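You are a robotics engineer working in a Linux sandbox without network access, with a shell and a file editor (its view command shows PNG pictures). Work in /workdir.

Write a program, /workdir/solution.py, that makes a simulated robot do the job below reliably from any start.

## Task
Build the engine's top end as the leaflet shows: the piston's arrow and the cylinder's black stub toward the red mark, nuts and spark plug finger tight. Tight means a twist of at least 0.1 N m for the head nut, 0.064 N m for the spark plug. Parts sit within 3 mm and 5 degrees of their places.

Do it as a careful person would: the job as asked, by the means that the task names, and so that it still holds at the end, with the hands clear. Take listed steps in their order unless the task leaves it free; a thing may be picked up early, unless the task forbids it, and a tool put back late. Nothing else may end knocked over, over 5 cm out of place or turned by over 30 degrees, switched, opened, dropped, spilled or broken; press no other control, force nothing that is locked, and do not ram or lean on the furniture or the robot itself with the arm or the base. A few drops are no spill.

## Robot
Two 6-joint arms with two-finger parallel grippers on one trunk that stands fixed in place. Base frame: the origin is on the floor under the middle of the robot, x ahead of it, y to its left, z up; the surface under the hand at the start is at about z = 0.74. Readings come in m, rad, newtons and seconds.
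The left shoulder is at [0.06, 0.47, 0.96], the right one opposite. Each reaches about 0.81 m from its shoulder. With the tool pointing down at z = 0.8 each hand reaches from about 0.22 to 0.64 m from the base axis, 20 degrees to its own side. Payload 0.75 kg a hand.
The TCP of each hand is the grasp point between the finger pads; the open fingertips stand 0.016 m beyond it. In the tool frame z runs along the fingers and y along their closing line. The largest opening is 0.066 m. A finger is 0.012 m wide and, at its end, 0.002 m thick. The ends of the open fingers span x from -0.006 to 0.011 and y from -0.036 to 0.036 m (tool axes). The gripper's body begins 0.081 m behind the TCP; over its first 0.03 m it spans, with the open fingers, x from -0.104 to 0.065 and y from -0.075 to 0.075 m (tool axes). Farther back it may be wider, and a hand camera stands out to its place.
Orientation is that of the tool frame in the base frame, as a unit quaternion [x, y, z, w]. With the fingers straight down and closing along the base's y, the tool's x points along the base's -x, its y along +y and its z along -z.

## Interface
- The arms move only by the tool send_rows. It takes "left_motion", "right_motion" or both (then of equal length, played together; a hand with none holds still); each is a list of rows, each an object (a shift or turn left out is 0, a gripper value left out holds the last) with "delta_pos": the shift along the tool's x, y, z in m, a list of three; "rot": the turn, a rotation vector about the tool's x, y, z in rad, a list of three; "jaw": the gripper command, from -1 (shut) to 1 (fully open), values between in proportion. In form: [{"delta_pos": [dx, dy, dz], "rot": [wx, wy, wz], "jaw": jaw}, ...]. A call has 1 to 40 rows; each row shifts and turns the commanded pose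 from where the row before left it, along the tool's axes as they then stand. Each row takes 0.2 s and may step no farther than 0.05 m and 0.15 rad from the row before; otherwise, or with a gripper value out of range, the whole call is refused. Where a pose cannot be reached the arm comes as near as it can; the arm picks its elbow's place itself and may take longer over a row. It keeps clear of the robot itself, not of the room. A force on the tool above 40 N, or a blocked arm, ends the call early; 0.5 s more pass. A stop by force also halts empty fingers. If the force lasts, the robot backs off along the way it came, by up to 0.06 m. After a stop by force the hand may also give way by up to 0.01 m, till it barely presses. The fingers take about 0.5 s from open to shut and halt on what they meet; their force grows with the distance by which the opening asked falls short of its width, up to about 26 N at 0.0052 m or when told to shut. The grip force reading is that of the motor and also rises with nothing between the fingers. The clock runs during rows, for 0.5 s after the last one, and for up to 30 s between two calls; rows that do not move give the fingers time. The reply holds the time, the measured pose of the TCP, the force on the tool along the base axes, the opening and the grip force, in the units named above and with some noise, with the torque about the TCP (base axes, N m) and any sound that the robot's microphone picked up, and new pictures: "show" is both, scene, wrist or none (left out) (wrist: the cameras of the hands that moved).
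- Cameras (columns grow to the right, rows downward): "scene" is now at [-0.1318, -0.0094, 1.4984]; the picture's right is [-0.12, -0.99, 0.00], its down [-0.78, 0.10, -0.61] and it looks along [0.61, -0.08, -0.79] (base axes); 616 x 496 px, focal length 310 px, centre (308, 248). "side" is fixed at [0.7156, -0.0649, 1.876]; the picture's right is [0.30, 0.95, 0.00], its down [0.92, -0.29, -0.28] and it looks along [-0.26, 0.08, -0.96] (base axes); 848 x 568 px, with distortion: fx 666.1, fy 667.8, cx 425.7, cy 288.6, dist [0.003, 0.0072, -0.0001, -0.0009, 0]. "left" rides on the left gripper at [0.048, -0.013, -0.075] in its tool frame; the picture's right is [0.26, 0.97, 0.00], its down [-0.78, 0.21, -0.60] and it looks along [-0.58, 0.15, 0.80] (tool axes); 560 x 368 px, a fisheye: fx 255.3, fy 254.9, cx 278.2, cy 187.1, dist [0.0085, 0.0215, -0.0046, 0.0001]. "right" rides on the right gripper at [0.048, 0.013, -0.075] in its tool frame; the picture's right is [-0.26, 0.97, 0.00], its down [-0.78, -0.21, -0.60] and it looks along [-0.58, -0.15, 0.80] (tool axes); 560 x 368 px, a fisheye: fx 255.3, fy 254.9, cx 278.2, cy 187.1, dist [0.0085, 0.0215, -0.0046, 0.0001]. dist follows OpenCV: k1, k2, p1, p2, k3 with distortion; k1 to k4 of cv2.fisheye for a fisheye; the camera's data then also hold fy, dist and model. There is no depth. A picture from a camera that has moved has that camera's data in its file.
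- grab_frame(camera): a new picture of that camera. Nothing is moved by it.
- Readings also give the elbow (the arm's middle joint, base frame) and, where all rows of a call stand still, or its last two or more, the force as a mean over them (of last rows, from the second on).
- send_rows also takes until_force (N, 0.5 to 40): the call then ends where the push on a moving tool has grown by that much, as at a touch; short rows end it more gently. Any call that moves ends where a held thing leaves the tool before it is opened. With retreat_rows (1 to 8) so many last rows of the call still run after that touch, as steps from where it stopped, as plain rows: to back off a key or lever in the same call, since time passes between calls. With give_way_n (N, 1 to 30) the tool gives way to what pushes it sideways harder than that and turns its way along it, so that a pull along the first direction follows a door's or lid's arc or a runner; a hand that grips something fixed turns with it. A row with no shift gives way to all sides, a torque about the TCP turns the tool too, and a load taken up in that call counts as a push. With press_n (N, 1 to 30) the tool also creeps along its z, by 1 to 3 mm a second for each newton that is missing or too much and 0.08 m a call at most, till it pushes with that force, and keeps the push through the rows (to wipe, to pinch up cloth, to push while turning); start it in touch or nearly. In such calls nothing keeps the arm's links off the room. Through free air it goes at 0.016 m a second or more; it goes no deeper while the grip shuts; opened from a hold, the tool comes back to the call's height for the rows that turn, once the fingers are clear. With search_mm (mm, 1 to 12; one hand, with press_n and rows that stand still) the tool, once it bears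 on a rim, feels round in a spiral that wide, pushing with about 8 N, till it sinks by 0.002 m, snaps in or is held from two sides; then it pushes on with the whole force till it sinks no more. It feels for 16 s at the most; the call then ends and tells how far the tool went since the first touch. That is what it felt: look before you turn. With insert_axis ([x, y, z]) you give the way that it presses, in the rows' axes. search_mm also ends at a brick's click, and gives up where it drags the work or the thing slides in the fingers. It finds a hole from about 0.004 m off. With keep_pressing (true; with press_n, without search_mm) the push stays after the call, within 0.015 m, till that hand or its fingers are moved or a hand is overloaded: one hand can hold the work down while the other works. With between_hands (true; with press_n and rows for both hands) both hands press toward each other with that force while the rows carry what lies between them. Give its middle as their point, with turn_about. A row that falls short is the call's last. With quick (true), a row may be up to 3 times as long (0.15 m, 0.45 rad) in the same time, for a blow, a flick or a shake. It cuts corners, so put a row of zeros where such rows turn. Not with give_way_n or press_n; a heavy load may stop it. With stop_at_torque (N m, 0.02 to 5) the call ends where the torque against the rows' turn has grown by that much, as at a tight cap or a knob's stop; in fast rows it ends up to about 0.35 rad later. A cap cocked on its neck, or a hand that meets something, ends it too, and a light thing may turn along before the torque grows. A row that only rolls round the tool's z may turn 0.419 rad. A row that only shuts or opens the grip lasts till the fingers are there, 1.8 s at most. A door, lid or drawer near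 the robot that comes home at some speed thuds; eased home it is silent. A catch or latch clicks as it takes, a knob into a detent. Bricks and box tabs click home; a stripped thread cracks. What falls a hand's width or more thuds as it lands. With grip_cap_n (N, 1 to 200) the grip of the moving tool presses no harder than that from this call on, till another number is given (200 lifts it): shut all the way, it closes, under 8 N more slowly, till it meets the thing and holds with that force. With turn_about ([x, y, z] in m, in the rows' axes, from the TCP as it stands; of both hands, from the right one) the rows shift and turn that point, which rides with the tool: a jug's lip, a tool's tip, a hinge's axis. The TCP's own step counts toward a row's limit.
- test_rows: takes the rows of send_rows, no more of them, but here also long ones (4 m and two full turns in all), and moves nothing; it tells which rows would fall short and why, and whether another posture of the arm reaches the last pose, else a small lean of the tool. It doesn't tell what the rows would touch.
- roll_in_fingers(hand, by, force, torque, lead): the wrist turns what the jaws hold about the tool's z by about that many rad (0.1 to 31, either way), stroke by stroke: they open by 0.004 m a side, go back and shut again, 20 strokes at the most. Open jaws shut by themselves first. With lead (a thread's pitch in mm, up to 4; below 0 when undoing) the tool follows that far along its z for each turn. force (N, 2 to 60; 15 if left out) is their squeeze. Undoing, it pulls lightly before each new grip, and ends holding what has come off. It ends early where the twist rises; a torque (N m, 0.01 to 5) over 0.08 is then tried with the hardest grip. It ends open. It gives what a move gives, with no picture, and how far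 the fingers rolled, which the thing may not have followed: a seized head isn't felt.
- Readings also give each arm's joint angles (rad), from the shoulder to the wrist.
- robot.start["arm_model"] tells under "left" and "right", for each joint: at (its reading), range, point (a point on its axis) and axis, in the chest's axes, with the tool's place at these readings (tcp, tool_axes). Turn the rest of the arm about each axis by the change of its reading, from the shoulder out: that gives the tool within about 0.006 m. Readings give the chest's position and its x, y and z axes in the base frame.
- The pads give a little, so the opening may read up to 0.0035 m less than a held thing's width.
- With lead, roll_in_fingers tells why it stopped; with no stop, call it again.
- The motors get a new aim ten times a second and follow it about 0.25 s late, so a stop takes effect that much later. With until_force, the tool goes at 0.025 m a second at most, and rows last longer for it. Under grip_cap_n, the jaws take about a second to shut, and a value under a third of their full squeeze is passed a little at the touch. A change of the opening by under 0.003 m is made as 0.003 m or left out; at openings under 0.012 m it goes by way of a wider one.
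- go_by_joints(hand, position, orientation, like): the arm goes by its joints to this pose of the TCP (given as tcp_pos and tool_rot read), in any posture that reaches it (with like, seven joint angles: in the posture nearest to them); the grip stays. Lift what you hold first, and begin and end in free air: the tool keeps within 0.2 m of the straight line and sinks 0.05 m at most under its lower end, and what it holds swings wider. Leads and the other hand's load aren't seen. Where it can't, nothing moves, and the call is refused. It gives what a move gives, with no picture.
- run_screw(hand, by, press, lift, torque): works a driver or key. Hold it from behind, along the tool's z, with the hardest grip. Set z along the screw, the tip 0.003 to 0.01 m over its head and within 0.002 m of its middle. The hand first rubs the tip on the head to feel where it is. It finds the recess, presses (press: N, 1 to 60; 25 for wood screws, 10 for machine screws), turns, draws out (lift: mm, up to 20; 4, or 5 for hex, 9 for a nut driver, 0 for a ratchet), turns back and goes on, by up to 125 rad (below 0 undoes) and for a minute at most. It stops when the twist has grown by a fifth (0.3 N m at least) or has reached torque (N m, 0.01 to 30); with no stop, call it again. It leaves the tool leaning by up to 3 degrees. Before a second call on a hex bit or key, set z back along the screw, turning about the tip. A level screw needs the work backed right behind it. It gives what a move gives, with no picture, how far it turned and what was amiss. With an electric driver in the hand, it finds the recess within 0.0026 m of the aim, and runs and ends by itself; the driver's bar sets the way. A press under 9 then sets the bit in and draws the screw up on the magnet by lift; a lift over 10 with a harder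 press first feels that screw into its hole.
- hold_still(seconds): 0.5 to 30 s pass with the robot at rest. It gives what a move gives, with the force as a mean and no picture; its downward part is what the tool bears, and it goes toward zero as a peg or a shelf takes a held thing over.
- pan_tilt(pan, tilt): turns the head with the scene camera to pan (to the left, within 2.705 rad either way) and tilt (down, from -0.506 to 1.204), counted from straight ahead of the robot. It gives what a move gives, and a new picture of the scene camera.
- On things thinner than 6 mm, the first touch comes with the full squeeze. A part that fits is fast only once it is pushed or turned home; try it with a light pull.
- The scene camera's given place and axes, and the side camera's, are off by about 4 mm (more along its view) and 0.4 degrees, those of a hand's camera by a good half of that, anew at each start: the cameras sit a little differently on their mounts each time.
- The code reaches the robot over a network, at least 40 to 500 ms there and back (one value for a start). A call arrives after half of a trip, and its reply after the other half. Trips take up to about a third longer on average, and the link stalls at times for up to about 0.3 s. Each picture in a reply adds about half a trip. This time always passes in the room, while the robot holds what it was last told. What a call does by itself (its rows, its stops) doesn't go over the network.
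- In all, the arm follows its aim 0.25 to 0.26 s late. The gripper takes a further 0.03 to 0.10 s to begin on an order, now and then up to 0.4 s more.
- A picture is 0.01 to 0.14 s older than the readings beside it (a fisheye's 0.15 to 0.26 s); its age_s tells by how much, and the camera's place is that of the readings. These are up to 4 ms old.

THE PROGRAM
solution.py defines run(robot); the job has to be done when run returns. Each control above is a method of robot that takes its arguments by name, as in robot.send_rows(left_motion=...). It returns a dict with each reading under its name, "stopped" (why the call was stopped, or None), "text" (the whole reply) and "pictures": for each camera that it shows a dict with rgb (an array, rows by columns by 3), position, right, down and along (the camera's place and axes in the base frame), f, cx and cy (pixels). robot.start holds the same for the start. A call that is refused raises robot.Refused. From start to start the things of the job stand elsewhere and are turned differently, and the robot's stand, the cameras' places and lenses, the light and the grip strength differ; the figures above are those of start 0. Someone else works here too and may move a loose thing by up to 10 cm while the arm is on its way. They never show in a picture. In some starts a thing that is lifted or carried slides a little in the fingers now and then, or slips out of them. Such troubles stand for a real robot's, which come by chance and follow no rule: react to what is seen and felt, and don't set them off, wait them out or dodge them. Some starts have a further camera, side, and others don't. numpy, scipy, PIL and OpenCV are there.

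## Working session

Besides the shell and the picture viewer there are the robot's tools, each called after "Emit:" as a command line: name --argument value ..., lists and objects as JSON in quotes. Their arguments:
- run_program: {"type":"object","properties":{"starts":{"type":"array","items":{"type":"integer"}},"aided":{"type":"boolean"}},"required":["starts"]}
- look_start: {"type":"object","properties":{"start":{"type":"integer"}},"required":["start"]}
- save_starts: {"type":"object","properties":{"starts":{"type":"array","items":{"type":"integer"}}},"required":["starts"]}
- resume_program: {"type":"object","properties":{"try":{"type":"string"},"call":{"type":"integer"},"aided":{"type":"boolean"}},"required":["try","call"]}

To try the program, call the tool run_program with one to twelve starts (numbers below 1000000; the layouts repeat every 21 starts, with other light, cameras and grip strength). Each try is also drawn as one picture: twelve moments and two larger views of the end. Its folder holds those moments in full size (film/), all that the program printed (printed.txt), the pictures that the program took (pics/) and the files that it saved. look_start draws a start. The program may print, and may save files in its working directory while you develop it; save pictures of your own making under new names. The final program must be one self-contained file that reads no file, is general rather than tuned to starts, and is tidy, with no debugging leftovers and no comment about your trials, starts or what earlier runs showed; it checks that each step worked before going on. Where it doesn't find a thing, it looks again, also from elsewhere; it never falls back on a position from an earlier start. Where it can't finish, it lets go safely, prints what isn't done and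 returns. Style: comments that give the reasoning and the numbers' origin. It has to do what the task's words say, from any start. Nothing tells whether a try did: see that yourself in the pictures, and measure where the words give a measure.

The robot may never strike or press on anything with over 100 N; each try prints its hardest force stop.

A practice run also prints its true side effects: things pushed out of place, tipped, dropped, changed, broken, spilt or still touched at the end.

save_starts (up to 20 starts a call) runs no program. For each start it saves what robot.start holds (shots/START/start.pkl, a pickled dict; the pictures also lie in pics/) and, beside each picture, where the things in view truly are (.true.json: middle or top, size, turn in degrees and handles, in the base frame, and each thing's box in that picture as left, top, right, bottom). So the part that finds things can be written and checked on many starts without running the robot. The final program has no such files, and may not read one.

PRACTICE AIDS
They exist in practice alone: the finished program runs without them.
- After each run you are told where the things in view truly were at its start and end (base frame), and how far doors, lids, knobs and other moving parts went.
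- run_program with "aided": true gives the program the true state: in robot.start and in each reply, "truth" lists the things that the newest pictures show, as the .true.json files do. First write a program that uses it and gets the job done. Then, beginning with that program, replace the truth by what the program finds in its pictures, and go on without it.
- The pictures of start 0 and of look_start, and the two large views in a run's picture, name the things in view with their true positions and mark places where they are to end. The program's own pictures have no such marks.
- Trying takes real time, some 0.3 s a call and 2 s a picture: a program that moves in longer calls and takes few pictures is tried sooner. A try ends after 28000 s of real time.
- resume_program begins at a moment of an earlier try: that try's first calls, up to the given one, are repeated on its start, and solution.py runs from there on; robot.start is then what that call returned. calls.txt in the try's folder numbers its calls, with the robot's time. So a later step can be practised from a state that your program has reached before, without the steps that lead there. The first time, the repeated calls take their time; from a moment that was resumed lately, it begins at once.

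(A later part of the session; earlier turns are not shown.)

```bash
cd /workdir; cat src/c_view.py src/d_parts.py
```

```text
# ----------------------------------------------------------------------------------------------
# Pictures, and the fitting of a shape's edges to them.  Poses here are in the camera's frame.
# ----------------------------------------------------------------------------------------------

EDGE_CONTRAST = 5.0     # grey levels per pixel at which an edge counts half; grain stays below 2
DIRECTIONS = 8


def sample(image, uv):
    uv = uv.astype(np.float32)
    flat = uv.reshape(-1, uv.shape[-2], 2)
    out = cv2.remap(image, flat[..., 0], flat[..., 1], cv2.INTER_LINEAR)
    return out.reshape(uv.shape[:-1] + image.shape[2:])


class View:
    def __init__(self, picture):
        self.rgb = np.asarray(picture['rgb'], np.uint8)
        u, _, vt = np.linalg.svd(np.array([picture[k] for k in ('right', 'down', 'along')]).T)
        self.told = pose(picture['position'], u @ vt)
        self.T = self.told
        self.f = np.array([picture['f'], picture.get('fy', picture['f'])], float)
        self.c = np.array([picture['cx'], picture['cy']], float) - 0.5
        self.fisheye = picture.get('model') == 'fisheye'
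        self.k = np.asarray(picture['dist'], float)[:4] if self.fisheye else np.zeros(4)
        self.height, self.width = self.rgb.shape[:2]
        self.soft = cv2.GaussianBlur(self.rgb.astype(np.float32), (0, 0), 0.6)
        self.gx = cv2.Scharr(self.soft, -1, 1, 0, scale=1 / 32)
        self.gy = cv2.Scharr(self.soft, -1, 0, 1, scale=1 / 32)
        self.clear = np.zeros((self.height, self.width), np.uint8)
        self.clear[3:-3, 3:-3] = 1
        if self.fisheye:
            # The lens blacks out the corners, from about 1.1 rad off its axis.
            v, u = np.mgrid[:self.height, :self.width]
            self.clear[np.hypot(u - self.c[0], v - self.c[1]) > 1.06 * self.f[0]] = 0
        self.covers = []
        self._maps = {}

    def _bend(self, angle):
        a2, k = angle * angle, self.k
        return 1 + a2 * (k[0] + a2 * (k[1] + a2 * (k[2] + a2 * k[3])))

    def pixel(self, points):
        if not self.fisheye:
            return points[..., :2] / np.maximum(points[..., 2:], 1e-3) * self.f + self.c
        r = np.hypot(points[..., 0], points[..., 1]) + 1e-12
        angle = np.minimum(np.arctan2(r, points[..., 2]), 1.6)
        return points[..., :2] * (angle * self._bend(angle) / r)[..., None] * self.f + self.c

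    def ray(self, uv):
        xy = (np.asarray(uv, float) - self.c) / self.f
        if not self.fisheye:
            return unit(np.concatenate([xy, np.ones_like(xy[..., :1])], -1))
        r = np.linalg.norm(xy, axis=-1, keepdims=True) + 1e-12
        angle = r
        for _ in range(6):
            angle = r / self._bend(angle)
        return np.concatenate([xy * np.sin(angle) / r, np.cos(angle)], -1)

    def project(self, points):
        """Pixels of points of the base frame."""
        return self.pixel(carry(inv(self.T), points))

    def on_level(self, uv, z):
        """Where the rays of these pixels meet the height z."""
        rays = self.ray(uv) @ self.T[:3, :3].T
        reach = (z - self.T[2, 3]) / np.minimum(rays[..., 2], -1e-3)
        return self.T[:3, 3] + rays * reach[..., None]

    def shows(self, uv):
        u = np.clip(np.rint(uv[..., 0]).astype(int), 0, self.width - 1)
        v = np.clip(np.rint(uv[..., 1]).astype(int), 0, self.height - 1)
        return self.clear[v, u] > 0

    def keep_covers_near(self, middle, radius):
        """Forgets the covers that can't hide anything of this ball."""
        def near(shape, T):
            centre = carry(T, shape.middle)
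            share = np.clip(centre @ middle / (middle @ middle), 0, 1)
            return norm(centre - share * middle) < shape.radius + radius * share + 0.01
        self.covers = [cover for cover in self.covers if near(*cover)]

    def edges(self, shape, T, spacing=3.0):
        """The shape's edge points in sight: their numbers, pixels and normals in the picture."""
        eye = inv(T)[:3, 3]
        to_eye = unit(eye - shape.point)
        a, b = (to_eye * shape.face_a).sum(1), (to_eye * shape.face_b).sum(1)
        i = np.flatnonzero(np.where(shape.smooth, a * b < 0, np.maximum(a, b) > 0.08))
        uv = self.pixel(carry(T, shape.point[i]))
        along = self.pixel(carry(T, shape.point[i] + shape.step[i])) - uv
        length = np.linalg.norm(along, axis=1)
        keep = (np.diff(np.cumsum(length) // spacing, prepend=-1) > 0) & self.shows(uv)
        i, uv, along = i[keep], uv[keep], unit(along[keep])
        keep = ~shape.hides(eye, shape.point[i], -0.15 * MM, shape.solid[i])
        for other, where in self.covers:
            back = inv(where)
            keep &= ~other.hides(back[:3, 3], carry(back @ T, shape.point[i]), 0.0)
        # An outline runs anticlockwise, so on a face in sight this normal points out of it.
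        return i[keep], uv[keep], np.c_[-along[keep, 1], along[keep, 0]]

    def strength(self, uv, normal, dark):
        """How strong an edge with this normal is at these pixels (one row for each normal)."""
        gx, gy = sample(self.gx, uv), sample(self.gy, uv)
        nx, ny = normal[:, 0, None, None], normal[:, 1, None, None]
        across, along = gx * nx + gy * ny, gy * nx - gx * ny
        power = np.sqrt((across ** 2).mean(-1)) - 0.7 * np.sqrt((along ** 2).mean(-1))
        wrong_way = across.sum(-1) * dark[:, None] < 0
        return np.maximum(power, 0) * np.where(wrong_way, 0.25, 1.0)

    def direction_maps(self, spread):
        """For each of eight normals: how good an edge lies within `spread` pixels (0 to 1)."""
        if spread not in self._maps:
            xx, yy = (self.gx ** 2).mean(2), (self.gy ** 2).mean(2)
            xy = (self.gx * self.gy).mean(2)
            maps = []
            for a in np.arange(DIRECTIONS) * np.pi / DIRECTIONS:
                c, s = np.cos(a), np.sin(a)
                across = np.maximum(c * c * xx + 2 * c * s * xy + s * s * yy, 0)
                power = np.sqrt(across) - 1.2 * np.sqrt(np.maximum(xx + yy - across, 0))
                power = np.maximum(power, 0) ** 2
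                good = (power / (power + EDGE_CONTRAST ** 2)).astype(np.float32)
                if spread:
                    good = cv2.dilate(good, np.ones((2 * spread + 1,) * 2, np.uint8))
                good = cv2.GaussianBlur(good, (0, 0), 0.5 + spread / 2)
                maps.append(np.where(self.clear > 0, good, 0.25))
            self._maps[spread] = np.array(maps, np.float32)
        return self._maps[spread]

    def scan(self, shape, guesses, reach, spread=1, points=160):
        """Slides each guessed pose over the picture by up to `reach` pixels; the best come first."""
        maps = self.direction_maps(spread)
        line = np.arange(-(reach // (spread + 1)), reach // (spread + 1) + 1) * (spread + 1)
        du, dv = (g.ravel().astype(int) for g in np.meshgrid(line, line))
        found = []
        for T in guesses:
            _, uv, normal = self.edges(shape, T, 2.0)
            if len(uv) < 8:
                continue
            few = slice(None, None, len(uv) // points + 1)
            uv, normal = np.rint(uv[few]).astype(int), normal[few]
            k = np.rint(np.arctan2(normal[:, 1], normal[:, 0]) / np.pi * DIRECTIONS).astype(int)
            score = maps[(k % DIRECTIONS)[:, None], np.clip(uv[:, 1:] + dv, 0, self.height - 1),
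                         np.clip(uv[:, :1] + du, 0, self.width - 1)].mean(0)
            best = np.argmax(score)
            middle = uv.mean(0)
            R = swing(self.ray(middle), self.ray(middle + [du[best], dv[best]]))
            found.append((float(score[best]), pose(R=R) @ T))
        return sorted(found, key=lambda f: -f[0])

    def match(self, shape, T, width, spacing=3.0):
        """For each edge point: where, along its normal, the picture's edge lies, and how surely.

        All edges within three widths are weighed by contrast and nearness, against a constant
        that stands for "no edge here"; so clutter and hidden stretches pull little.
        """
        i, uv, normal = self.edges(shape, T, spacing)
        if len(i) < 6:
            return None
        offsets = np.arange(-np.ceil(3 * width + 1), np.ceil(3 * width + 1) + 0.1, 1.0)
        grid = uv[:, None] + normal[:, None] * offsets[:, None]
        g = self.strength(grid, normal, shape.dark[i]) * self.shows(grid)
        before, peak, after = g[:, :-2], g[:, 1:-1], g[:, 2:]
        is_peak = (peak > before) & (peak >= after)
        at = offsets[1:-1] + 0.5 * (before - after) / np.minimum(before - 2 * peak + after, -1e-6)
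        at = np.where(is_peak, at, 0.0)
        good = is_peak * peak ** 2 / (peak ** 2 + EDGE_CONTRAST ** 2)
        weight = good * np.exp(-0.5 * (at / width) ** 2)
        total = weight.sum(1)
        return i, normal, (weight * at).sum(1) / (total + 1e-9), total / (total + 0.15), total

    def slopes(self, points, normal, T):
        """How far edge points move along their normals for each of the six changes of T."""
        q = carry(T, points)
        uv = self.pixel(q)
        J = np.stack([((self.pixel(q + 1e-5 * axis) - uv) * normal).sum(1) * 1e5
                      for axis in T[:3, :3].T], 1)
        return np.c_[J, np.cross(points, J)]

    def fit(self, shape, T, cov, prior=None, width=3.0):
        """Draws the pose T onto the picture's edges, held by `cov` to `prior` (or to T)."""
        prior = T if prior is None else prior
        hold = np.linalg.inv(cov)
        widths = [w for w in (5.0, 4.0, 3.0, 2.3, 1.7, 1.3, 1.0) if w <= width] + [0.8] * 3
        for w in widths:
            found = self.match(shape, T, w)
            if found is None:
                return Fit(prior, cov, 0.0, 0)
            i, normal, miss, weight, total = found
            J = self.slopes(shape.point[i], normal, T)
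            # Neighbours along an edge share their error, so each counts as good to a pixel only.
            info = J.T @ (J * weight[:, None]) / max(w, 1.0) ** 2
            pull = J.T @ (weight * miss) / max(w, 1.0) ** 2
            T = nudged(T, np.linalg.solve(info + hold, pull + hold @ change_between(T, prior)))
        return Fit(T, np.linalg.inv(info + hold), float(np.minimum(total, 1).mean()), len(i))


class Fit:
    """A fitted pose with its doubt; `score` is the share of its `count` edge points that match."""

    def __init__(self, T, cov, score, count):
        self.T, self.cov, self.score, self.count = T, cov, score, count
        self.surprise, self.good = 0.0, False


# ----------------------------------------------------------------------------------------------
# The work.  All sizes were measured in the hands' pictures, in mm.  The engine's frame stands on
# the table under the middle of its plate, with x toward the red mark.  A part's frame is that
# which it has on the engine, with the origin in the middle of its underside.
# ----------------------------------------------------------------------------------------------

TABLE = 0.74
PLATE, BOARD = 8.0, 10.0                    # thickness of the engine's plate and of a parts board
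DECK, EYE, STUD_TOP = 92.2, 125.3, 172.8    # heights of the deck, the rod's eye and the studs' ends
STUDS = [(26.0 * a, 20.5 * b) for a in (1, -1) for b in (1, -1)]
SHEET = 1.2                                 # thickness of a gasket
PIN_HOLE = 16.0                             # height of the pin's hole in the piston
OUTLINE = box(80, 58, 6.6)                  # shared by the deck, the gaskets, cylinder and head
UNDER = pose(R=rx(np.pi))
DOWN = np.diag([-1.0, 1, -1])               # the tool with its fingers down, closing along y


def pierced(shape, z, hole, dark):
    for stud in STUDS:
        shape.mark(ring(hole, 24, stud), z, dark=dark)
    return shape


def engine_shape():
    s = Shape().prism(box(190, 140), 0, PLATE, edges='tbo', dark=1)
    s.mark(np.array([[61.7, -22.9], [91, 0], [61.7, 22.9]]), 8.2, dark=0)
    for a, b in np.sign(STUDS):
        s.mark(ring(16.5, 24, (83 * a, 58 * b)), 9.3, dark=-1)
    s.prism(box(104, 46), PLATE, 22, edges='')
    s.prism(ring(80, 12), -29, 29, pose((0, 0, 48)) @ ALONG_Y, edges='')
    s.prism(ring(30, 12), -39, 39, pose((0, 0, 48)) @ ALONG_Y, edges='')
    s.prism(ring(13, 12), -54, 54, pose((0, 0, 48)) @ ALONG_Y, edges='')
    s.prism(box(80.4, 58.3, 6.8), 45, DECK, edges='t', dark=-1).mark(ring(36.3), DECK)
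    for stud in STUDS:
        s.prism(ring(7.2, 32, stud), DECK, STUD_TOP - 2, edges='s')
        s.prism(ring(7.2, 32, stud), STUD_TOP - 2, STUD_TOP, edges='tso', taper=0.65)
    eye = pose((0, 0, EYE)) @ ALONG_Y
    s.prism(ring(17.2), -6, 6, eye).mark(ring(11.3), 6, eye, 0).mark(ring(11.3), 6, eye @ UNDER, 0)
    return s.prism(box(10.2, 5.8), DECK, EYE - 8, edges='s').done()


def gasket_shape(bore):
    s = Shape().prism(OUTLINE, 0, SHEET, edges='t').mark(ring(bore), SHEET, dark=0)
    return pierced(s, SHEET, 8.8, 0).done()


def piston_shape():
    s = Shape().prism(ring(35.4), 0, 31.6, edges='bs')
    for side in (ALONG_Y, inv(ALONG_Y)):
        s.mark(ring(10.4, 24), 17.3, pose((0, 0, PIN_HOLE)) @ side)
    s.prism(ring(35.4), 31.6, 34, edges='tbs', taper=0.92)
    arrow = [(13, 0), (1.7, 8), (1.7, 2.5), (-11.4, 2.5), (-11.4, -2.5), (1.7, -2.5), (1.7, -8)]
    return s.mark(np.array(arrow), 34).done()


def pin_shape():
    """Unlike the other parts it has its origin in its middle, and its axis along x."""
    s = Shape().prism(ring(9.9, 32), -14.4, 14.4, ALONG_X, edges='s')
    for end in (ALONG_X, inv(ALONG_X)):
        s.prism(ring(9.9, 32), 14.4, 16, end, edges='tbso', taper=0.66).mark(ring(5.3, 24), 16, end)
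    return s.done()


def cylinder_shape():
    s = pierced(Shape().prism(OUTLINE, 0, 54).mark(ring(35.5), 54), 54, 8.4, 1)
    return s.prism(ring(21, 24), 40, 50, pose((0, 0, 20.5)) @ ALONG_X, edges='ts').done()


def head_shape():
    s = pierced(Shape().prism(OUTLINE, 0, 14), 14, 8.4, 1)
    s.prism(ring(22.2), 14, 20.5).mark(ring(10.4), 20.5)
    for x in (-26, 26):
        for y in (-6.9, 0, 6.9):
            s.prism(box(25.5, 1.4, at=(x, y)), 14, 22.2, edges='tso')
    return s.done()


def nut_shape():
    s = Shape().prism(ring(16.7, 32), 0, 1.2, edges='bso').mark(ring(7.8, 24), 0, UNDER)
    s.prism(hexagon(13), 1.2, 15, edges='s')
    return s.prism(hexagon(13), 15, 16, edges='tso', taper=0.9).mark(hexagon(7.3), 16).done()


def plug_shape():
    s = Shape().prism(ring(9.4, 24), 0, 10.2, edges='bs').prism(ring(15.2, 24), 10.2, 15.6, edges='bs')
    s.prism(hexagon(16), 15.6, 26.8).prism(ring(13, 24), 26.8, 52.8, edges='ts', taper=0.82)
    return s.prism(ring(4, 24), 52.8, 62, edges='tso').done()


def board_shape(pin_rest):
    """A parts board with the two blocks under its gasket, and the pin's rest or the plug's ring."""
    s = Shape().prism(box(230, 210), 0, BOARD, edges='t')
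    for x in (-90, -30):
        s.prism(box(12, 36, at=(x, -55)), BOARD, 22, edges='')
    if pin_rest:
        return s.prism(box(14, 18, at=(60, -52)), BOARD, 22, edges='').done()
    return s.prism(ring(22, 12, (60, 55)), BOARD, 26, edges='').done()


ENGINE, PIN_BOARD, PLUG_BOARD = engine_shape(), board_shape(True), board_shape(False)


# The hand, in the tool's frame.  The fingers' inner faces lean, so that they pinch at their tips.
FINGER = np.array([[8.39, 16.46], [-1.54, 16.13], [-25.8, -51], [19.7, -41]])       # x and z
KNUCKLE = np.array([[19, -37], [-26, -45], [-28.5, -52], [-19, -80], [18, -80], [26, -52]])
TIP = np.array([3.4, 0, 16.3]) * MM
FULL_OPENING = 0.066


def finger_faces(z):
    """How far a finger's inner and outer face stand off the half opening, at this z."""
    return -0.035 + 0.101 * (17 - z), 1.42 + 0.446 * (17 - z)


@lru_cache(maxsize=32)
def hand_shape(opening_mm):
    s = Shape()
    for side in (-1, 1):
        for outline, faces, edges in ((FINGER, finger_faces(FINGER[:, 1]), 'tbso'),
                                      (KNUCKLE, np.outer([6.5, 26], np.ones(6)), '')):
            s.block(*(np.c_[outline[:, 0], side * (opening_mm / 2 + y), outline[:, 1]]
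                      for y in faces), edges=edges)
    s.prism(box(56, 150), -112, -81, edges='').prism(box(60, 64), -225, -112, edges='')
    s.prism(box(76, 46, at=(-66, 0)), -135, -81, edges='')
    return s.prism(box(30, 50, at=(50, 0)), -115, -81, edges='').done()


def hand_balls():
    """Balls (x, y, z, radius, finger) that fill the hand; finger is -1 or 1, and 0 for its body."""
    balls = []
    for z in (16, 14, 11.5, 8.5, 5, 1, -4, -10, -17, -25, -34):
        inner, outer = finger_faces(z)
        x0, x1 = (np.interp(-z, -FINGER[k, 1], FINGER[k, 0]) for k in ([1, 2], [0, 3]))
        r = (outer - inner) / 2
        row = [(x, inner + r, min(z, 16.3 - r), r) for x in np.linspace(x0 + r, x1 - r, 4 if z > 0 else 3)]
        row += [(x, inner, z, 0) for x in (x0, x1)]
        balls += [(x, side * y, z, r, side) for x, y, z, r in row for side in (-1, 1)]
    balls += [(x, side * 16, z, 12, side) for x in (-16, 0, 15) for z in (-49, -68) for side in (-1, 1)]
    balls += [(x, y, -97, 17, 0) for x in (-12, 12) for y in (-60, -36, -12, 12, 36, 60)]
    balls += [(x, y, -100, 19, 0) for x in (-87, -66) for y in (-8, 8)]
    balls += [(-80, 0, -120, 22, 0), (-45, 0, -118, 16, 0), (42, 0, -108, 16, 0)]
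    balls += [(53, y, -84, 14, 0) for y in (-13, 13)]
    balls += [(0, 0, z, 36, 0) for z in (-138, -168, -200)]
    return np.array(balls, float) * [MM, MM, MM, MM, 1]


HAND_BALLS = hand_balls()


def grips(points, azimuths, pitches, bite):
    """Tool poses in a part's frame: fingers down on a point, pitched about their closing line,
    then turned about the part's z.  The fingertips go `bite` mm beyond the point."""
    pad = pose(bite * MM * Z - TIP)
    return np.array([pose(np.array(point) * MM, rz(a * DEG) @ ry(-p * DEG) @ DOWN) @ pad
                     for point in points for a in azimuths for p in pitches])


class Kind:
    """What is known of a kind of part: its shape, how it may be gripped (tool poses, the width
    between the fingers, their force in N), and into how many equal turns about z it divides."""

    def __init__(self, name, shape, grips, width, squeeze, fold):
        self.name, self.shape, self.grips = name, shape, grips
        self.width, self.squeeze = width * MM, squeeze
        self.turns = pose(R=rz(np.arange(fold) * 2 * np.pi / fold))
        points = np.vstack([shape.corners, shape.point])
        self.skin = points[np.unique(np.rint(points / 0.012), axis=0, return_index=True)[1]]
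        self.opening = min(self.width + 0.014, FULL_OPENING)


PITCHES = range(-35, 56, 5)
SHEET_GRIPS = grips([(x, 0, SHEET / 2) for x in (-24, -12, 0, 12, 24)], (0, 180), PITCHES, 4)
BASE_GASKET = Kind('base gasket', gasket_shape(37.8), SHEET_GRIPS, 58, 10, 2)
HEAD_GASKET = Kind('head gasket', gasket_shape(36.5), SHEET_GRIPS, 58, 10, 2)
PISTON = Kind('piston', piston_shape(), grips([(0, 0, 25)], range(0, 360, 10), PITCHES, 5), 35.4, 200, 1)
PIN = Kind('pin', pin_shape(), grips([(x, 0, 0) for x in (-10.5, 10.5)], (0, 180), PITCHES, 3), 10, 200, 2)
CYLINDER = Kind('cylinder', cylinder_shape(),
                grips([(x, 0, 45) for x in (-10, 0, 10)], (0, 180), PITCHES, 10), 58, 200, 1)
HEAD = Kind('head', head_shape(),
            grips([(x, 0, 9) for x in (-20, -10, 0, 10, 20)], (0, 180), PITCHES, 3), 58, 200, 2)
NUT = Kind('nut', nut_shape(),
           grips([(0, 0, 10.5)], range(0, 360, 60), range(-130, 131, 5), 2.5), 13, 200, 6)
PLUG = Kind('plug', plug_shape(),
            grips([(0, 0, 22)], range(0, 360, 60), range(-130, 131, 5), 2.5), 16, 200, 6)
```

```bash
cd /workdir; cat src/e_arm.py src/f_belief.py src/g_motion.py
```

```text
# ----------------------------------------------------------------------------------------------
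# The arms' geometry, from robot.start["arm_model"].  Joints: waist, shoulder, elbow, forearm roll,
# wrist pitch and wrist roll; the left arm's readings are mirrored to match the right's.
# ----------------------------------------------------------------------------------------------

SHOULDER = {'left': np.array([0.06, 0.47, 0.96]), 'right': np.array([0.06, -0.47, 0.96])}
MIRROR = {'left': np.array([-1, 1, 1, -1, 1, -1]), 'right': np.ones(6)}
UPPER_ARM, KINK = np.hypot(0.3, 0.05955), np.arctan2(0.05955, 0.3)
FOREARM, WRIST_TO_TCP = 0.3, 0.1997


def links(side, q):
    """Poses of the upper arm (at the shoulder), forearm (at the elbow) and tool, for any many q."""
    q = np.moveaxis(q, -1, 0)
    upper, fore = rz(q[0]) @ ry(q[1] + KINK), rz(q[0]) @ ry(q[1] + q[2])
    elbow = SHOULDER[side] + upper[..., 2] * UPPER_ARM
    R = fore @ rz(q[3]) @ ry(q[4]) @ rz(q[5])
    tcp = elbow + fore[..., 2] * FOREARM + R[..., 2] * WRIST_TO_TCP
    return pose(SHOULDER[side], upper), pose(elbow, fore), pose(tcp, R)


def tool_pose(side, q):
    return links(side, q)[2]


def joint_slopes(side, q, point=None):
    """How a point on the tool shifts, and the tool turns, for each joint (6 x 6, base axes)."""
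    upper, fore, tool = links(side, q)
    wrist = tool[:3, 3] - tool[:3, 2] * WRIST_TO_TCP
    axes = np.array([Z, upper[:3, 1], upper[:3, 1], fore[:3, 2],
                     fore[:3, :3] @ rz(q[3]) @ Y, tool[:3, 2]])
    origins = np.array([upper[:3, 3], upper[:3, 3], fore[:3, 3], wrist, wrist, wrist])
    return np.c_[np.cross(axes, (tool[:3, 3] if point is None else point) - origins), axes].T


def joints_for(side, T, like=np.zeros(6)):
    """Joint angles for tool poses, with the wrist as in `like`; out of reach the elbow is straight."""
    w = T[..., :3, 3] - T[..., :3, 2] * WRIST_TO_TCP - SHOULDER[side]
    cosine = ((w * w).sum(-1) - UPPER_ARM ** 2 - FOREARM ** 2) / (2 * UPPER_ARM * FOREARM)
    bend = np.arccos(np.clip(cosine, -1, 1))
    waist = np.arctan2(w[..., 1], w[..., 0])
    lean = (np.arctan2(np.hypot(w[..., 0], w[..., 1]), w[..., 2])
            - np.arctan2(FOREARM * np.sin(bend), UPPER_ARM + FOREARM * np.cos(bend)))
    M = (rz(waist) @ ry(lean + bend)).swapaxes(-1, -2) @ T[..., :3, :3]
    roll = np.arctan2(M[..., 1, 2], M[..., 0, 2])
    flip = np.abs(wrap(roll - like[..., 3])) > np.pi / 2
    return np.stack([waist, lean - KINK, bend + KINK, wrap(roll + np.pi * flip),
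                     np.arccos(np.clip(M[..., 2, 2], -1, 1)) * np.where(flip, -1, 1),
                     wrap(np.arctan2(M[..., 2, 1], -M[..., 2, 0]) + np.pi * flip)], -1)


def strain(q):
    """What a posture costs: nothing in the middle of the joints' ranges, infinite beyond them.

    The elbow keeps 0.25 rad from straight, for the controller stops just short of that; the
    shoulder doesn't lean back to the stand; a straight wrist makes both rolls spin.
    """
    room = np.stack([q[..., 2] - KINK - 0.25, 2.75 - q[..., 2], q[..., 1] + 0.4, 1.2 - q[..., 1],
                     2.9 - np.abs(q[..., 3]), 2.05 - q[..., 4], 1.7 + q[..., 4],
                     2.9 - np.abs(q[..., 5]), 1.75 - np.abs(q[..., 0])], -1)
    cost = (np.maximum(1 - room / 0.4, 0) ** 2).sum(-1) + 0.05 * np.abs(q[..., 3]) ** 2
    cost += 2 * np.maximum(1 - np.abs(q[..., 4]) / 0.45, 0) ** 2
    return np.where(room.min(-1) < 0, np.inf, cost)


def gravity_torques(side, q, load):
    """On each joint, N m; the links' masses are rough, for a fitted factor goes with them."""
    _, fore, tool = links(side, q)
    elbow, tcp = fore[:3, 3], tool[:3, 3]
    masses = [((SHOULDER[side] + elbow) / 2, 0.9, 2), (elbow + fore[:3, 2] * FOREARM / 2, 0.6, 3),
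              (tcp - tool[:3, 2] * 0.12, 0.9, 6), (tcp, load, 6)]
    return sum(-9.81 * kg * joint_slopes(side, q, point)[2] * (np.arange(6) < carried_by)
               for point, kg, carried_by in masses)

# ----------------------------------------------------------------------------------------------
# What is believed: one Kalman filter over the errors of the arms, the cameras' mounts and the
# poses of all things.  Each fit of a shape to a picture is a measurement of it, so that every
# look at the engine also tells more of where the hand truly is.
# ----------------------------------------------------------------------------------------------

class Belief:
    def __init__(self):
        self.P, self.members = np.zeros((0, 0)), []

    def enrol(self, member, cov):
        member.slot = slice(len(self.P), len(self.P) + len(cov))
        self.P = np.pad(self.P, (0, len(cov)))
        self.members.append(member)
        self.forget(member, cov)

    def forget(self, member, cov):
        self.P[member.slot], self.P[:, member.slot] = 0, 0
        self.P[member.slot, member.slot] = cov

    def relative(self, viewer, frame):
        """The pose of a frame as seen from another, and how it depends on the filter's state."""
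        M = inv(viewer.T) @ frame.T
        return M, frame.slopes(len(self.P)) - adjoint(inv(M)) @ viewer.slopes(len(self.P))

    def doubt_between(self, viewer, frame):
        J = self.relative(viewer, frame)[1]
        return J @ self.P @ J.T

    def update(self, J, before, change, after):
        """A measurement moved the quantity J x by `change`, and took its doubt from before to after."""
        gain = np.linalg.solve(before, J @ self.P).T
        self.P -= gain @ (before - after) @ gain.T
        self.P = (self.P + self.P.T) / 2
        step = gain @ change
        for member in self.members:
            member.absorb(step[member.slot])

    def tell(self, frame, rows, misses, sigmas):
        """Measures some components of a frame's change of pose directly."""
        J = np.asarray(rows) @ frame.slopes(len(self.P))
        own = J @ self.P @ J.T
        self.update(J, own + np.diag(np.square(sigmas)), np.asarray(misses), np.zeros_like(own))


class Frame:
    """A doubtful pose that stands in the room or rides on a parent frame."""

    def __init__(self, belief, local, cov, parent=None):
        self.belief, self.local, self.parent = belief, local, parent
        belief.enrol(self, cov)

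    @property
    def T(self):
        return self.local if self.parent is None else self.parent.T @ self.local

    def slopes(self, size):
        J = np.zeros((6, size))
        if self.parent is not None:
            J = adjoint(inv(self.local)) @ self.parent.slopes(size)
        J[:, self.slot] += np.eye(6)
        return J

    def absorb(self, change):
        self.local = nudged(self.local, change)

    def set(self, local, cov, parent=None):
        self.local, self.parent = local, parent
        self.belief.forget(self, cov)

    def loosen(self, cov):
        self.belief.P[self.slot, self.slot] += cov


class Thing(Frame):
    def __init__(self, belief, shape, local, cov, kind=None):
        super().__init__(belief, local, cov)
        self.shape, self.kind = shape, kind

    @property
    def middle(self):
        return carry(self.T, self.shape.middle)

# ----------------------------------------------------------------------------------------------
# Moving an arm.  Its true joint angles are those read, plus a fixed offset, plus a sag that grows
# with the torque of gravity, plus a slop that changes as it travels.  Its command has to lead the
# joints by the play of their friction, which is learnt as it goes.
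# ----------------------------------------------------------------------------------------------

OFFSET = np.array([1.5, 1.5, 1.5, 2.5, 2.0, 3.0]) * DEG     # the tool is off by 2 to 6 degrees
SAG = np.array([0.0, 2.0, 5.0, 5.0, 5.0, 0.0]) * 1e-3       # rad per N m; mean and spread alike
SLOP = np.array([0.7, 0.9, 1.3, 2.5, 2.2, 3.0]) * 1e-3      # rad, what the other two leave over
SLOP_TRAVEL = 0.3                                           # rad of travel in which it is renewed
PLAY = np.array([2.5, 19.0, 7.0, 4.0, 7.0, 3.0]) * 1e-3     # rad to either side, to begin with
STIFFNESS = np.array([150.0, 110, 250, 35, 60, 12])         # N m per rad, from the torque readings
ROW_LIMITS = np.array([0.048, 0.145])                       # m and rad, just under the interface's
JOINT_SETS = (np.arange(1, 64)[:, None] >> np.arange(6)) & 1 > 0
LINK = Shape().prism(box(76, 76), -30, 300, edges='').done()


class Trouble(Exception):
    """A step that didn't work; it may be tried anew."""


class Stopped(Trouble):
    """The robot itself ended a move."""


class Arm:
    def __init__(self, belief, side, start):
        self.belief, self.side = belief, side
        self.error = np.r_[np.zeros(6), SAG * 0.7, np.zeros(6)]
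        belief.enrol(self, np.diag(np.r_[OFFSET, SAG + 1e-6, SLOP] ** 2))
        self.held, self.load, self.q = None, 0.0, None
        self.read(start)
        self.aim, self.push = self.q.copy(), np.zeros(6)
        self.play, self.lead, self.way = PLAY.copy(), np.array([0, -0.008, 0, 0, 0, 0]), np.zeros(6)
        mount = inv(tool_pose(side, self.q)) @ View(start['pictures'][side]).told
        self.camera = Frame(belief, mount, doubt(2.5, 0.3), self)

    def read(self, reply):
        """Takes in the readings.  The joints read in steps of 1.5 mrad but the TCP and the elbow
        to 0.1 mm, so all are fitted together."""
        side = self.side
        coarse = np.array(reply[side + '_joint angles'])[[0, 1, 3, 4, 5, 6]] * MIRROR[side]
        _, fore, tool = links(side, coarse)
        R = Rotation.from_quat(reply[side + '_tool_rot']).as_matrix()
        misses = np.r_[reply[side + '_tcp_pos'] - tool[:3, 3], turn_of(R @ tool[:3, :3].T),
                       reply[side + '_elbow'] - fore[:3, 3], np.zeros(6)]
        elbow = joint_slopes(side, coarse, fore[:3, 3])[:3] * (np.arange(6) < 2)
        slopes = np.vstack([joint_slopes(side, coarse), elbow, np.eye(6)])
        weights = 1 / np.repeat([0.1e-3, 0.8e-3, 0.1e-3, 0.55e-3], [3, 3, 3, 6])
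        q = coarse + np.linalg.lstsq(slopes * weights[:, None], misses * weights, rcond=None)[0]
        if self.q is not None:
            self._renew_slop(np.exp(-norm(q - self.q) / SLOP_TRAVEL / 2))
        self.q, self.gravity = q, gravity_torques(side, q, self.load)
        self.opening = reply[side + '_grip_width']
        self.torque = np.array(reply[side + '_ft_torque'])
        self._pose = None

    def _renew_slop(self, kept):
        P, i = self.belief.P, np.arange(self.slot.stop - 6, self.slot.stop)
        P[i] *= kept
        P[:, i] *= kept
        P[i, i] += SLOP ** 2 * (1 - kept ** 2)
        self.error[12:] *= kept

    @property
    def bias(self):
        return self.error[:6] + self.error[6:12] * self.gravity + self.error[12:]

    @property
    def true_q(self):
        return self.q + self.bias

    @property
    def T(self):
        if self._pose is None:
            self._pose = tool_pose(self.side, self.true_q)
        return self._pose

    def slopes(self, size):
        own = adjoint(pose(R=self.T[:3, :3].T)) @ joint_slopes(self.side, self.true_q)
        J = np.zeros((6, size))
        J[:, self.slot] = np.c_[own, own * self.gravity, own]
        return J

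    def absorb(self, change):
        self.error, self._pose = self.error + change, None

    @property
    def shape(self):
        return hand_shape(round(self.opening / MM, 1))

    def body(self, q=None):
        """The arm as shapes with their poses, to keep clear of and to look past."""
        upper, fore, tool = links(self.side, self.true_q if q is None else q)
        return [(self.shape, tool), (LINK, fore), (LINK, upper)]

    def strain(self, q):
        return strain(q - self.error[:6])

    def rows_to(self, aims, pace=1.0):
        """Rows that take the command through these joint angles, at a share of the top speed."""
        rows = []
        for aim in aims:
            count = 1
            while True:
                poses = tool_pose(self.side, np.linspace(self.aim, aim, count + 1))
                steps = np.array([change_between(a, b) for a, b in zip(poses, poses[1:])])
                sizes = np.linalg.norm(steps.reshape(-1, 2, 3), axis=2) / ROW_LIMITS
                size = max(sizes.max(), np.abs(aim - self.aim).max() / count / 0.2) / pace
                if size <= 1:
                    break
                count = max(count + 1, int(count * size))
            rows += [{'delta_pos': s[:3].tolist(), 'rot': s[3:].tolist()} for s in steps]
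            self.aim = aim
        return rows

    def aims_along(self, path, push=np.zeros(6)):
        """Commands that take the true joints along a path, and the way that each last moves.

        A joint's command leads it by its play.  The play is first taken up by a command of its
        own, so that all joints set out together.  `push` is a further lead, to press with.
        """
        aims, q, ahead, last = [], self.true_q, self.aim - self.q - self.push, np.zeros(6)
        for goal in path:
            way = np.sign(goal - q) * (np.abs(goal - q) > 0.3e-3)
            wanted = np.where(way != 0, self.lead + way * self.play, ahead)
            if np.abs(wanted - ahead).max() > 0.01:
                aims.append(q - self.bias + 0.85 * wanted + 0.15 * ahead + push)
            aims.append(goal - self.bias + wanted + push)
            q, ahead, last = goal, wanted, np.where(way != 0, way, last)
        self.push = push
        return aims, last

    def best_step(self, miss, slopes):
        """The joints' step that best cures a small miss (given in units of its tolerance).

        Each joint that is moved adds a scatter, far more if it has to turn round in its play; so
        of all sets of joints that one is taken which leaves the least miss to expect.
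        """
        best, least = np.zeros(6), miss @ miss
        for used in JOINT_SETS:
            J, step = slopes[:, used], np.zeros(6)
            step[used] = np.linalg.solve(J.T @ J + 2e3 * np.eye(used.sum()), J.T @ miss)
            scatter = np.where(step * self.way > 0, 0.5e-3, 1.5e-3) * used + 0.1 * np.abs(step)
            expected = norm(miss - slopes @ step) ** 2 + norm(slopes * scatter) ** 2 / 3
            if expected < least:
                best, least = step, expected
        return best

    def learn_play(self, way, start):
        """After a free move from the angles `start`: joints that moved show an edge of their play,
        and joints that stuck show that the edge lies farther out."""
        extra = self.aim - self.q - self.lead - way * self.play
        moved = (self.q - start) * way > 0.5e-3
        extra = np.where(moved, extra, way * (np.maximum(extra * way, 0) + 0.7e-3)) * (way != 0)
        turned = way * self.way < 0
        self.play = np.clip(self.play + 0.35 * turned * way * extra, 0.4 * PLAY, 3 * PLAY)
        self.lead += np.where(turned, 0.65, 1.0) * extra
        self.way = np.where(moved, way, self.way)
```

```bash
cd /workdir; cat src/h_rig.py src/k_find.py
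```

```text
# ----------------------------------------------------------------------------------------------
# The robot as a whole: moves that keep clear of all that is known, and looks that keep it known.
# ----------------------------------------------------------------------------------------------

STAND = Shape().prism(box(600, 1400, at=(-115, 0)), 0, 838, edges='')      # the robot's own table
for _y in (-470, 470):
    STAND.prism(ring(190, 12, (60, _y)), 838, 990, edges='')
STAND.done()
FAR = 0.03                  # clearances beyond this aren't told apart
FIT_FLOOR = doubt(0.15, 0.15)       # what the shapes' own errors leave of any fit
RANDOM = np.random.default_rng(0)


def clearance(side, q, opening, obstacles, load=None, limit=FAR):
    """For each of many postures: the least gap between the arm, with the points `load` of what it
    holds (in the tool's frame), and the table or the obstacles."""
    _, fore, tool = links(side, q)
    balls = HAND_BALLS[:, :3] + np.outer(HAND_BALLS[:, 4], Y * opening / 2)
    radii = HAND_BALLS[:, 3]
    if load is not None:
        balls, radii = np.vstack([balls, load]), np.r_[radii, np.zeros(len(load))]
    points = np.concatenate([carry(tool, balls), carry(fore, np.outer([0.05, 0.12, 0.19, 0.25], Z))], 1)
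    radii = np.r_[radii, [0.04] * 4]
    gaps = np.minimum(points[..., 2] - TABLE - radii, limit)
    low, high = points.min(1) - limit - 0.04, points.max(1) + limit + 0.04
    for shape, T in obstacles:
        corners = carry(T, shape.corners)
        k = np.flatnonzero(((high > corners.min(0)) & (low < corners.max(0))).all(1))
        local, grown = carry(inv(T), points[k]), (radii + limit)[:, None]
        i, j = np.nonzero(((local > shape.low - grown) & (local < shape.high + grown)).all(2))
        for few in (radii[j] < 0.008, radii[j] >= 0.008):
            a, b = i[few], j[few]
            if len(a):
                gap = shape.distance(local[a, b], limit + radii[b].max()) - radii[b]
                gaps[k[a], b] = np.minimum(gaps[k[a], b], gap)
    return gaps.min(1)


class Rig:
    def __init__(self, robot):
        self.robot, self.belief = robot, Belief()
        self.left, self.right = self.arms = [Arm(self.belief, s, robot.start) for s in SHOULDER]
        self.things, self.room = [], [(STAND, np.eye(4))]

    def other(self, arm):
        return self.left if arm is self.right else self.right

    # -- Talking to the robot --------------------------------------------------------------------

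    def send(self, rows, **options):
        """Plays rows, given for each arm; a stop takes the command back to where the arm is."""
        longest = max(map(len, rows.values()))
        for first in range(0, longest, 40):
            motions = {arm.side + '_motion': (r + [{}] * (longest - len(r)))[first:first + 40]
                       for arm, r in rows.items()}
            reply = self.robot.send_rows(**motions, **options)
            for arm in self.arms:
                arm.read(reply)
            if reply['stopped']:
                for arm in rows:
                    arm.aim, arm.push = arm.q.copy(), np.zeros(6)
                raise Stopped(reply['stopped'])
        return reply

    def jaw(self, arm, opening, squeeze=200):
        self.send({arm: [{'jaw': float(np.clip(2 * opening / FULL_OPENING - 1, -1, 1))}]},
                  grip_cap_n=squeeze)

    def follow(self, arm, path, pace=1.0, force=None):
        """Takes the true joints along a path.  With a force (N, base axes; it may be zero) the tool
        is in touch and presses with that, and its lag says nothing of the joints' play."""
        push = np.zeros(6)
        if force is not None:
            push = joint_slopes(arm.side, arm.true_q)[:3].T @ force / STIFFNESS
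        start = path[-2] - arm.bias if len(path) > 1 else arm.q
        aims, way = arm.aims_along(path, push)
        self.send({arm: arm.rows_to(aims, pace)})
        if force is None:
            arm.learn_play(way * (np.abs(path[-1] - arm.bias - start) > 0.3e-3), start)

    def line(self, arm, goal, step):
        """Joint angles along the straight line from the tool to a pose, `step` apart."""
        change = change_between(arm.T, goal)
        count = int(max(norm(change[:3]), norm(change[3:]) * 0.15) / step) + 1
        path = [arm.true_q]
        for share in np.arange(1, count + 1) / count:
            path.append(joints_for(arm.side, between(arm.T, goal, share), path[-1]))
        if np.abs(np.diff(path, axis=0)).max() > 0.6 or path[-1][2] < KINK + 0.1:
            raise Trouble('the line is out of reach')
        return path[1:]

    def slide(self, arm, goal, step=0.008, force=None):
        self.follow(arm, self.line(arm, goal, step), force=force)

    def settle(self, arm, goal, across=0.5 * MM, along=1.0 * MM, axis=Z, point=TIP, tries=7):
        """Brings a point of the tool to its goal, within tolerances across and along an axis."""
        spread = across * np.eye(3) + (along - across) * np.outer(axis, axis)
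        weights = np.linalg.inv(np.block([[spread, np.zeros((3, 3))],
                                          [np.zeros((3, 3)), np.eye(3) * 0.7 * DEG]]))
        for attempt in range(tries + 1):
            here = carry(arm.T, point)
            miss = np.r_[carry(goal, point) - here, turn_of(goal[:3, :3] @ arm.T[:3, :3].T)]
            size = norm(weights @ miss)
            if size < 1.2 or attempt == tries:
                break
            if norm(miss[:3]) > 6 * MM or norm(miss[3:]) > 3 * DEG:
                self.slide(arm, goal)
                continue
            step = arm.best_step(weights @ miss, weights @ joint_slopes(arm.side, arm.true_q, here))
            if np.abs(step).max() < 0.3e-3:
                break
            self.follow(arm, [arm.true_q + step])
        return size < 2.5

    # -- Finding a way ---------------------------------------------------------------------------

    def obstacles(self, arm, but=(), other_arm=True):
        found = [(t.shape, t.T) for t in self.things if t not in but and t is not arm.held]
        return found + self.room + (self.other(arm).body() if other_arm else [])

    def gaps(self, arm, q, opening=None):
        load = None if arm.held is None else carry(arm.held.local, arm.held.kind.skin)
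        return clearance(arm.side, q, arm.opening if opening is None else opening,
                         self.obstacles(arm), load)

    def route(self, arm, goal):
        """The shortest clear way by the joints, over a few raised postures and some random ones.

        It keeps 25 mm clear, but for its ends: there the gap need only grow as the way goes on.
        """
        ends = np.array([arm.true_q, goal])
        end_gaps = self.gaps(arm, ends)
        raised = [q + lift * np.array([0, -1, bend, 0, 1 - bend, 0])
                  for q in ends for lift in (0.1, 0.25, 0.45) for bend in (0.0, 1.0)]
        raised = np.array(raised + [self.home(arm)])
        nodes = np.vstack([raised, np.tile(raised, (3, 1)) + RANDOM.normal(0, 0.22, (3 * len(raised), 6))])
        nodes = nodes[np.isfinite(arm.strain(nodes))]
        nodes = np.vstack([ends, nodes[self.gaps(arm, nodes) > 0.012]])
        lengths = np.linalg.norm((nodes[:, None] - nodes) * [0.5, 0.5, 0.4, 0.15, 0.2, 0.1], axis=2)
        costs, checked = lengths + 0.03, set()
        while True:
            before = dijkstra(costs, indices=1, return_predecessors=True)[1]
            way = [0]
            while way[-1] != 1:
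                way.append(before[way[-1]])
                if way[-1] < 0 or len(checked) > 250:
                    raise Trouble('no clear way for the %s arm' % arm.side)
            new = [e for e in zip(way, way[1:]) if e not in checked]
            if not new:
                return nodes[way[1:]]
            for a, b in new:
                q = np.linspace(nodes[a], nodes[b], int(lengths[a, b] / 0.012) + 2)
                gone = np.linalg.norm(tool_pose(arm.side, q)[:, None, :3, 3]
                                      - tool_pose(arm.side, ends)[:, :3, 3], axis=2)
                needed = np.minimum((end_gaps - 0.001 + 0.25 * gone).min(1), 0.025)
                checked.add((a, b))
                if (self.gaps(arm, q) < needed).any():
                    costs[a, b] = costs[b, a] = np.inf

    def travel(self, arm, goal):
        """Goes to joint angles; the second command at each corner keeps the arm from cutting it."""
        way = self.route(arm, goal)
        self.follow(arm, [q for q in way for _ in range(2)][:-1], 1.0 if arm.held is None else 0.7)

    def home(self, arm):
        """Above its own side of the table, where the arm hides little from the head's camera."""
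        y = SHOULDER[arm.side][1]
        return joints_for(arm.side, pose((0.36, 0.9 * y, 1.02), ry(-0.3) @ DOWN))

    # -- Looking ---------------------------------------------------------------------------------

    def shoot(self, *arms):
        """Pictures from these hands; a still row lets the arms come to rest first."""
        pictures = self.send({arm: [{}] for arm in arms}, show='wrist')['pictures']
        views = [View(pictures[arm.side]) for arm in arms]
        for arm, view in zip(arms, views):
            view.camera = arm.camera
            if arm.held is None and arm.opening > 0.03:
                self.track(view, arm, 0.7)
        return views

    def arrange(self, view, but=None):
        """Tells a picture where its camera is now believed to be, and what may hide things in it."""
        view.T, view.covers = view.camera.T, []
        bodies = [(t.shape, t.T) for t in self.things if t is not but]
        bodies += [body for arm in self.arms for body in arm.body()[(arm is but):]]
        for shape, T in bodies:
            if shape is not LINK or view.camera.parent is None:
                view.covers.append((shape, inv(view.T) @ T))

    def measure(self, view, frame):
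        """Fits a frame's shape to a picture, about where it is believed to be; changes nothing."""
        self.arrange(view, frame)
        shape = frame.shape
        M, J = self.belief.relative(view.camera, frame)
        cov = J @ self.belief.P @ J.T + FIT_FLOOR
        i = view.edges(shape, M)[0]
        if len(i) < 12:
            return Fit(M, cov, 0.0, len(i))
        view.keep_covers_near(carry(M, shape.middle), shape.radius + 0.02)
        changes = RANDOM.multivariate_normal(np.zeros(6), cov, 40)
        guesses = [nudged(M, change) for change in changes]
        points = shape.point[i[::len(i) // 12]]
        moves = np.array([view.pixel(carry(T, points)) for T in guesses]) - view.pixel(carry(M, points))
        slide, warp = moves.mean(1).std(0).max(), (moves - moves.mean(1, keepdims=True)).std()
        starts = [M]
        if slide > 1.3 or warp > 1.3:
            guesses = [M] + guesses[:int(2 * warp ** 2)]
            starts += [T for _, T in view.scan(shape, guesses, min(int(3 * slide + 2), 70))[:3]]
        fits = [view.fit(shape, T, cov, M, 2.3) for T in starts]
        for fit in fits:
            change = change_between(M, fit.T)
            fit.surprise = float(np.sqrt(change @ np.linalg.solve(cov, change)))
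        return max(fits, key=lambda fit: fit.score - 0.004 * fit.surprise ** 2)

    def accept(self, view, frame, fit):
        M, J = self.belief.relative(view.camera, frame)
        self.belief.update(J, J @ self.belief.P @ J.T + FIT_FLOOR, change_between(M, fit.T), fit.cov)

    def track(self, view, frame, least=0.45):
        """Measures a frame and takes that in, if the shape fits and is where it could be."""
        fit = self.measure(view, frame)
        fit.good = fit.count >= 12 and fit.score > least and fit.surprise < 5.5
        if fit.good:
            self.accept(view, frame, fit)
        return fit

    def vantage(self, arm, points, distance, unlike=(), slope=50 * DEG):
        """Joint angles from which the hand's camera sees these points well, from about this slope
        and from another direction than those in `unlike`."""
        middle, mount = points.mean(0), arm.camera.local
        ray = unit(TIP + [-0.004, 0, 0] - mount[:3, 3])
        radial = heading(middle - SHOULDER[arm.side])
        R = np.array([rz(radial + a * DEG) @ ry(-p * DEG) @ DOWN
                      for a in range(-135, 136, 15) for p in range(-20, 61, 10)])
        reach = np.repeat([1.0, 1.25, 1.6], len(R))
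        R = np.tile(R, (3, 1, 1))
        rays = R @ ray
        eyes = middle - rays * distance * reach[:, None]
        q = joints_for(arm.side, pose(eyes - R @ mount[:3, 3], R))
        cost = arm.strain(q) + 3 * (reach - 1) + 2 * (np.arcsin(-rays[:, 2]) - slope) ** 2
        cost += 0.15 * np.linalg.norm(q - arm.true_q, axis=1)
        for direction in unlike:
            cost += 4 * np.maximum(rays @ direction - 0.5, 0) ** 2 / 0.25
        order = np.argsort(cost)[:min(np.isfinite(cost).sum(), 150)]
        order = order[self.gaps(arm, q[order]) > 0.018][:50]
        if not len(order):
            raise Trouble('no place to look from')
        blocking = [(shape, inv(T)) for shape, T in self.obstacles(arm)]
        for k in order:
            hidden = np.any([shape.hides(carry(back, eyes[k]), carry(back, points), -0.5 * MM)
                             for shape, back in blocking], axis=0)
            cost[k] += 6 * hidden.mean()
        return q[order[np.argmin(cost[order])]]

# ----------------------------------------------------------------------------------------------
# Finding things.
# ----------------------------------------------------------------------------------------------

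def blobs(mask, least):
    """The pixels of each connected patch that has at least so many."""
    count, labels, stats, _ = cv2.connectedComponentsWithStats(mask.astype(np.uint8))
    return [np.argwhere(labels == k)[:, ::-1] for k in range(1, count) if stats[k, 4] >= least]


def flat_doubt(mm, deg):
    """Of a thing that stands flat on the table."""
    return doubt(np.array([mm, mm, 0.3]), np.array([0.1, 0.1, deg]))


class Finder(Rig):
    def overview(self):
        view = View(self.robot.grab_frame(camera='scene')['pictures']['scene'])
        # The head's camera is told to about 4 mm (more along its view) and 0.4 degrees.
        if self.head_camera is None:
            self.head_camera = Frame(self.belief, view.told, doubt(np.array([4, 4, 8]), 0.45))
        view.camera = self.head_camera
        self.arrange(view)
        return view

    def find_engine(self, view):
        """By its red mark: the plate is tried all round each red patch."""
        red, green, blue = np.moveaxis(view.soft, 2, 0)
        fits = []
        for pixels in blobs((red > 1.9 * green) & (green < 1.45 * blue) & (red > 60), 6):
            mark = view.on_level(pixels.mean(0), TABLE + PLATE * MM)
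            if 0.25 < mark[0] < 0.75 and abs(mark[1]) < 0.5:
                guesses = inv(view.T) @ pose(mark, rz(np.arange(0, 360, 6) * DEG)) @ pose((-0.0715, 0, -0.008))
                fits += [view.fit(ENGINE, T, flat_doubt(10, 5), width=1.7)
                         for _, T in view.scan(ENGINE, guesses, 2, 0)[:3]]
        best = max(fits, key=lambda fit: fit.score * min(fit.count, 150), default=None)
        if best is None or best.score < 0.4:
            raise Trouble("the engine isn't to be seen")
        T = view.T @ best.T
        self.engine = Thing(self.belief, ENGINE, pose((*T[:2, 3], TABLE), rz(heading(T[:3, 0]))),
                            flat_doubt(12, 3))
        self.things.append(self.engine)
        self.track(view, self.engine, 0.35)

    def calibrate(self, arm):
        """Looks at the engine from several sides, which shows the errors of the arm's joints."""
        target = carry(self.engine.T, np.array([(*stud, z) for stud in STUDS for z in (20, 100, 170)]) * MM)
        rays, good = [], 0
        for distance, slope in ((0.3, 50), (0.24, 35), (0.24, 65), (0.22, 45), (0.3, 55), (0.26, 40)):
            self.travel(arm, self.vantage(arm, target, distance, rays, slope * DEG))
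            view, = self.shoot(arm)
            rays.append(view.camera.T[:3, 2])
            good += self.track(view, self.engine).good
            self.glance(view)
            if good == 4:
                return
        if good < 2:
            raise Trouble("the %s hand's camera doesn't make out the engine" % arm.side)

    def glance(self, view):
        pass

    def nearer_arm(self, point):
        return min(self.arms, key=lambda arm: norm(point - SHOULDER[arm.side]))

    def inspect(self, thing, arm):
        """Two close looks from different sides."""
        rays, good = [], 0
        for slope in (55, 40, 65, 45):
            points = carry(thing.T, thing.kind.skin)
            self.travel(arm, self.vantage(arm, points, 0.115 + thing.shape.radius, rays, slope * DEG))
            view, = self.shoot(arm)
            rays.append(unit(thing.middle - view.camera.T[:3, 3]))
            good += self.track(view, thing).good
            if good == 2:
                return
        if not good:
            raise Trouble("the %s isn't where it was" % thing.kind.name)
```

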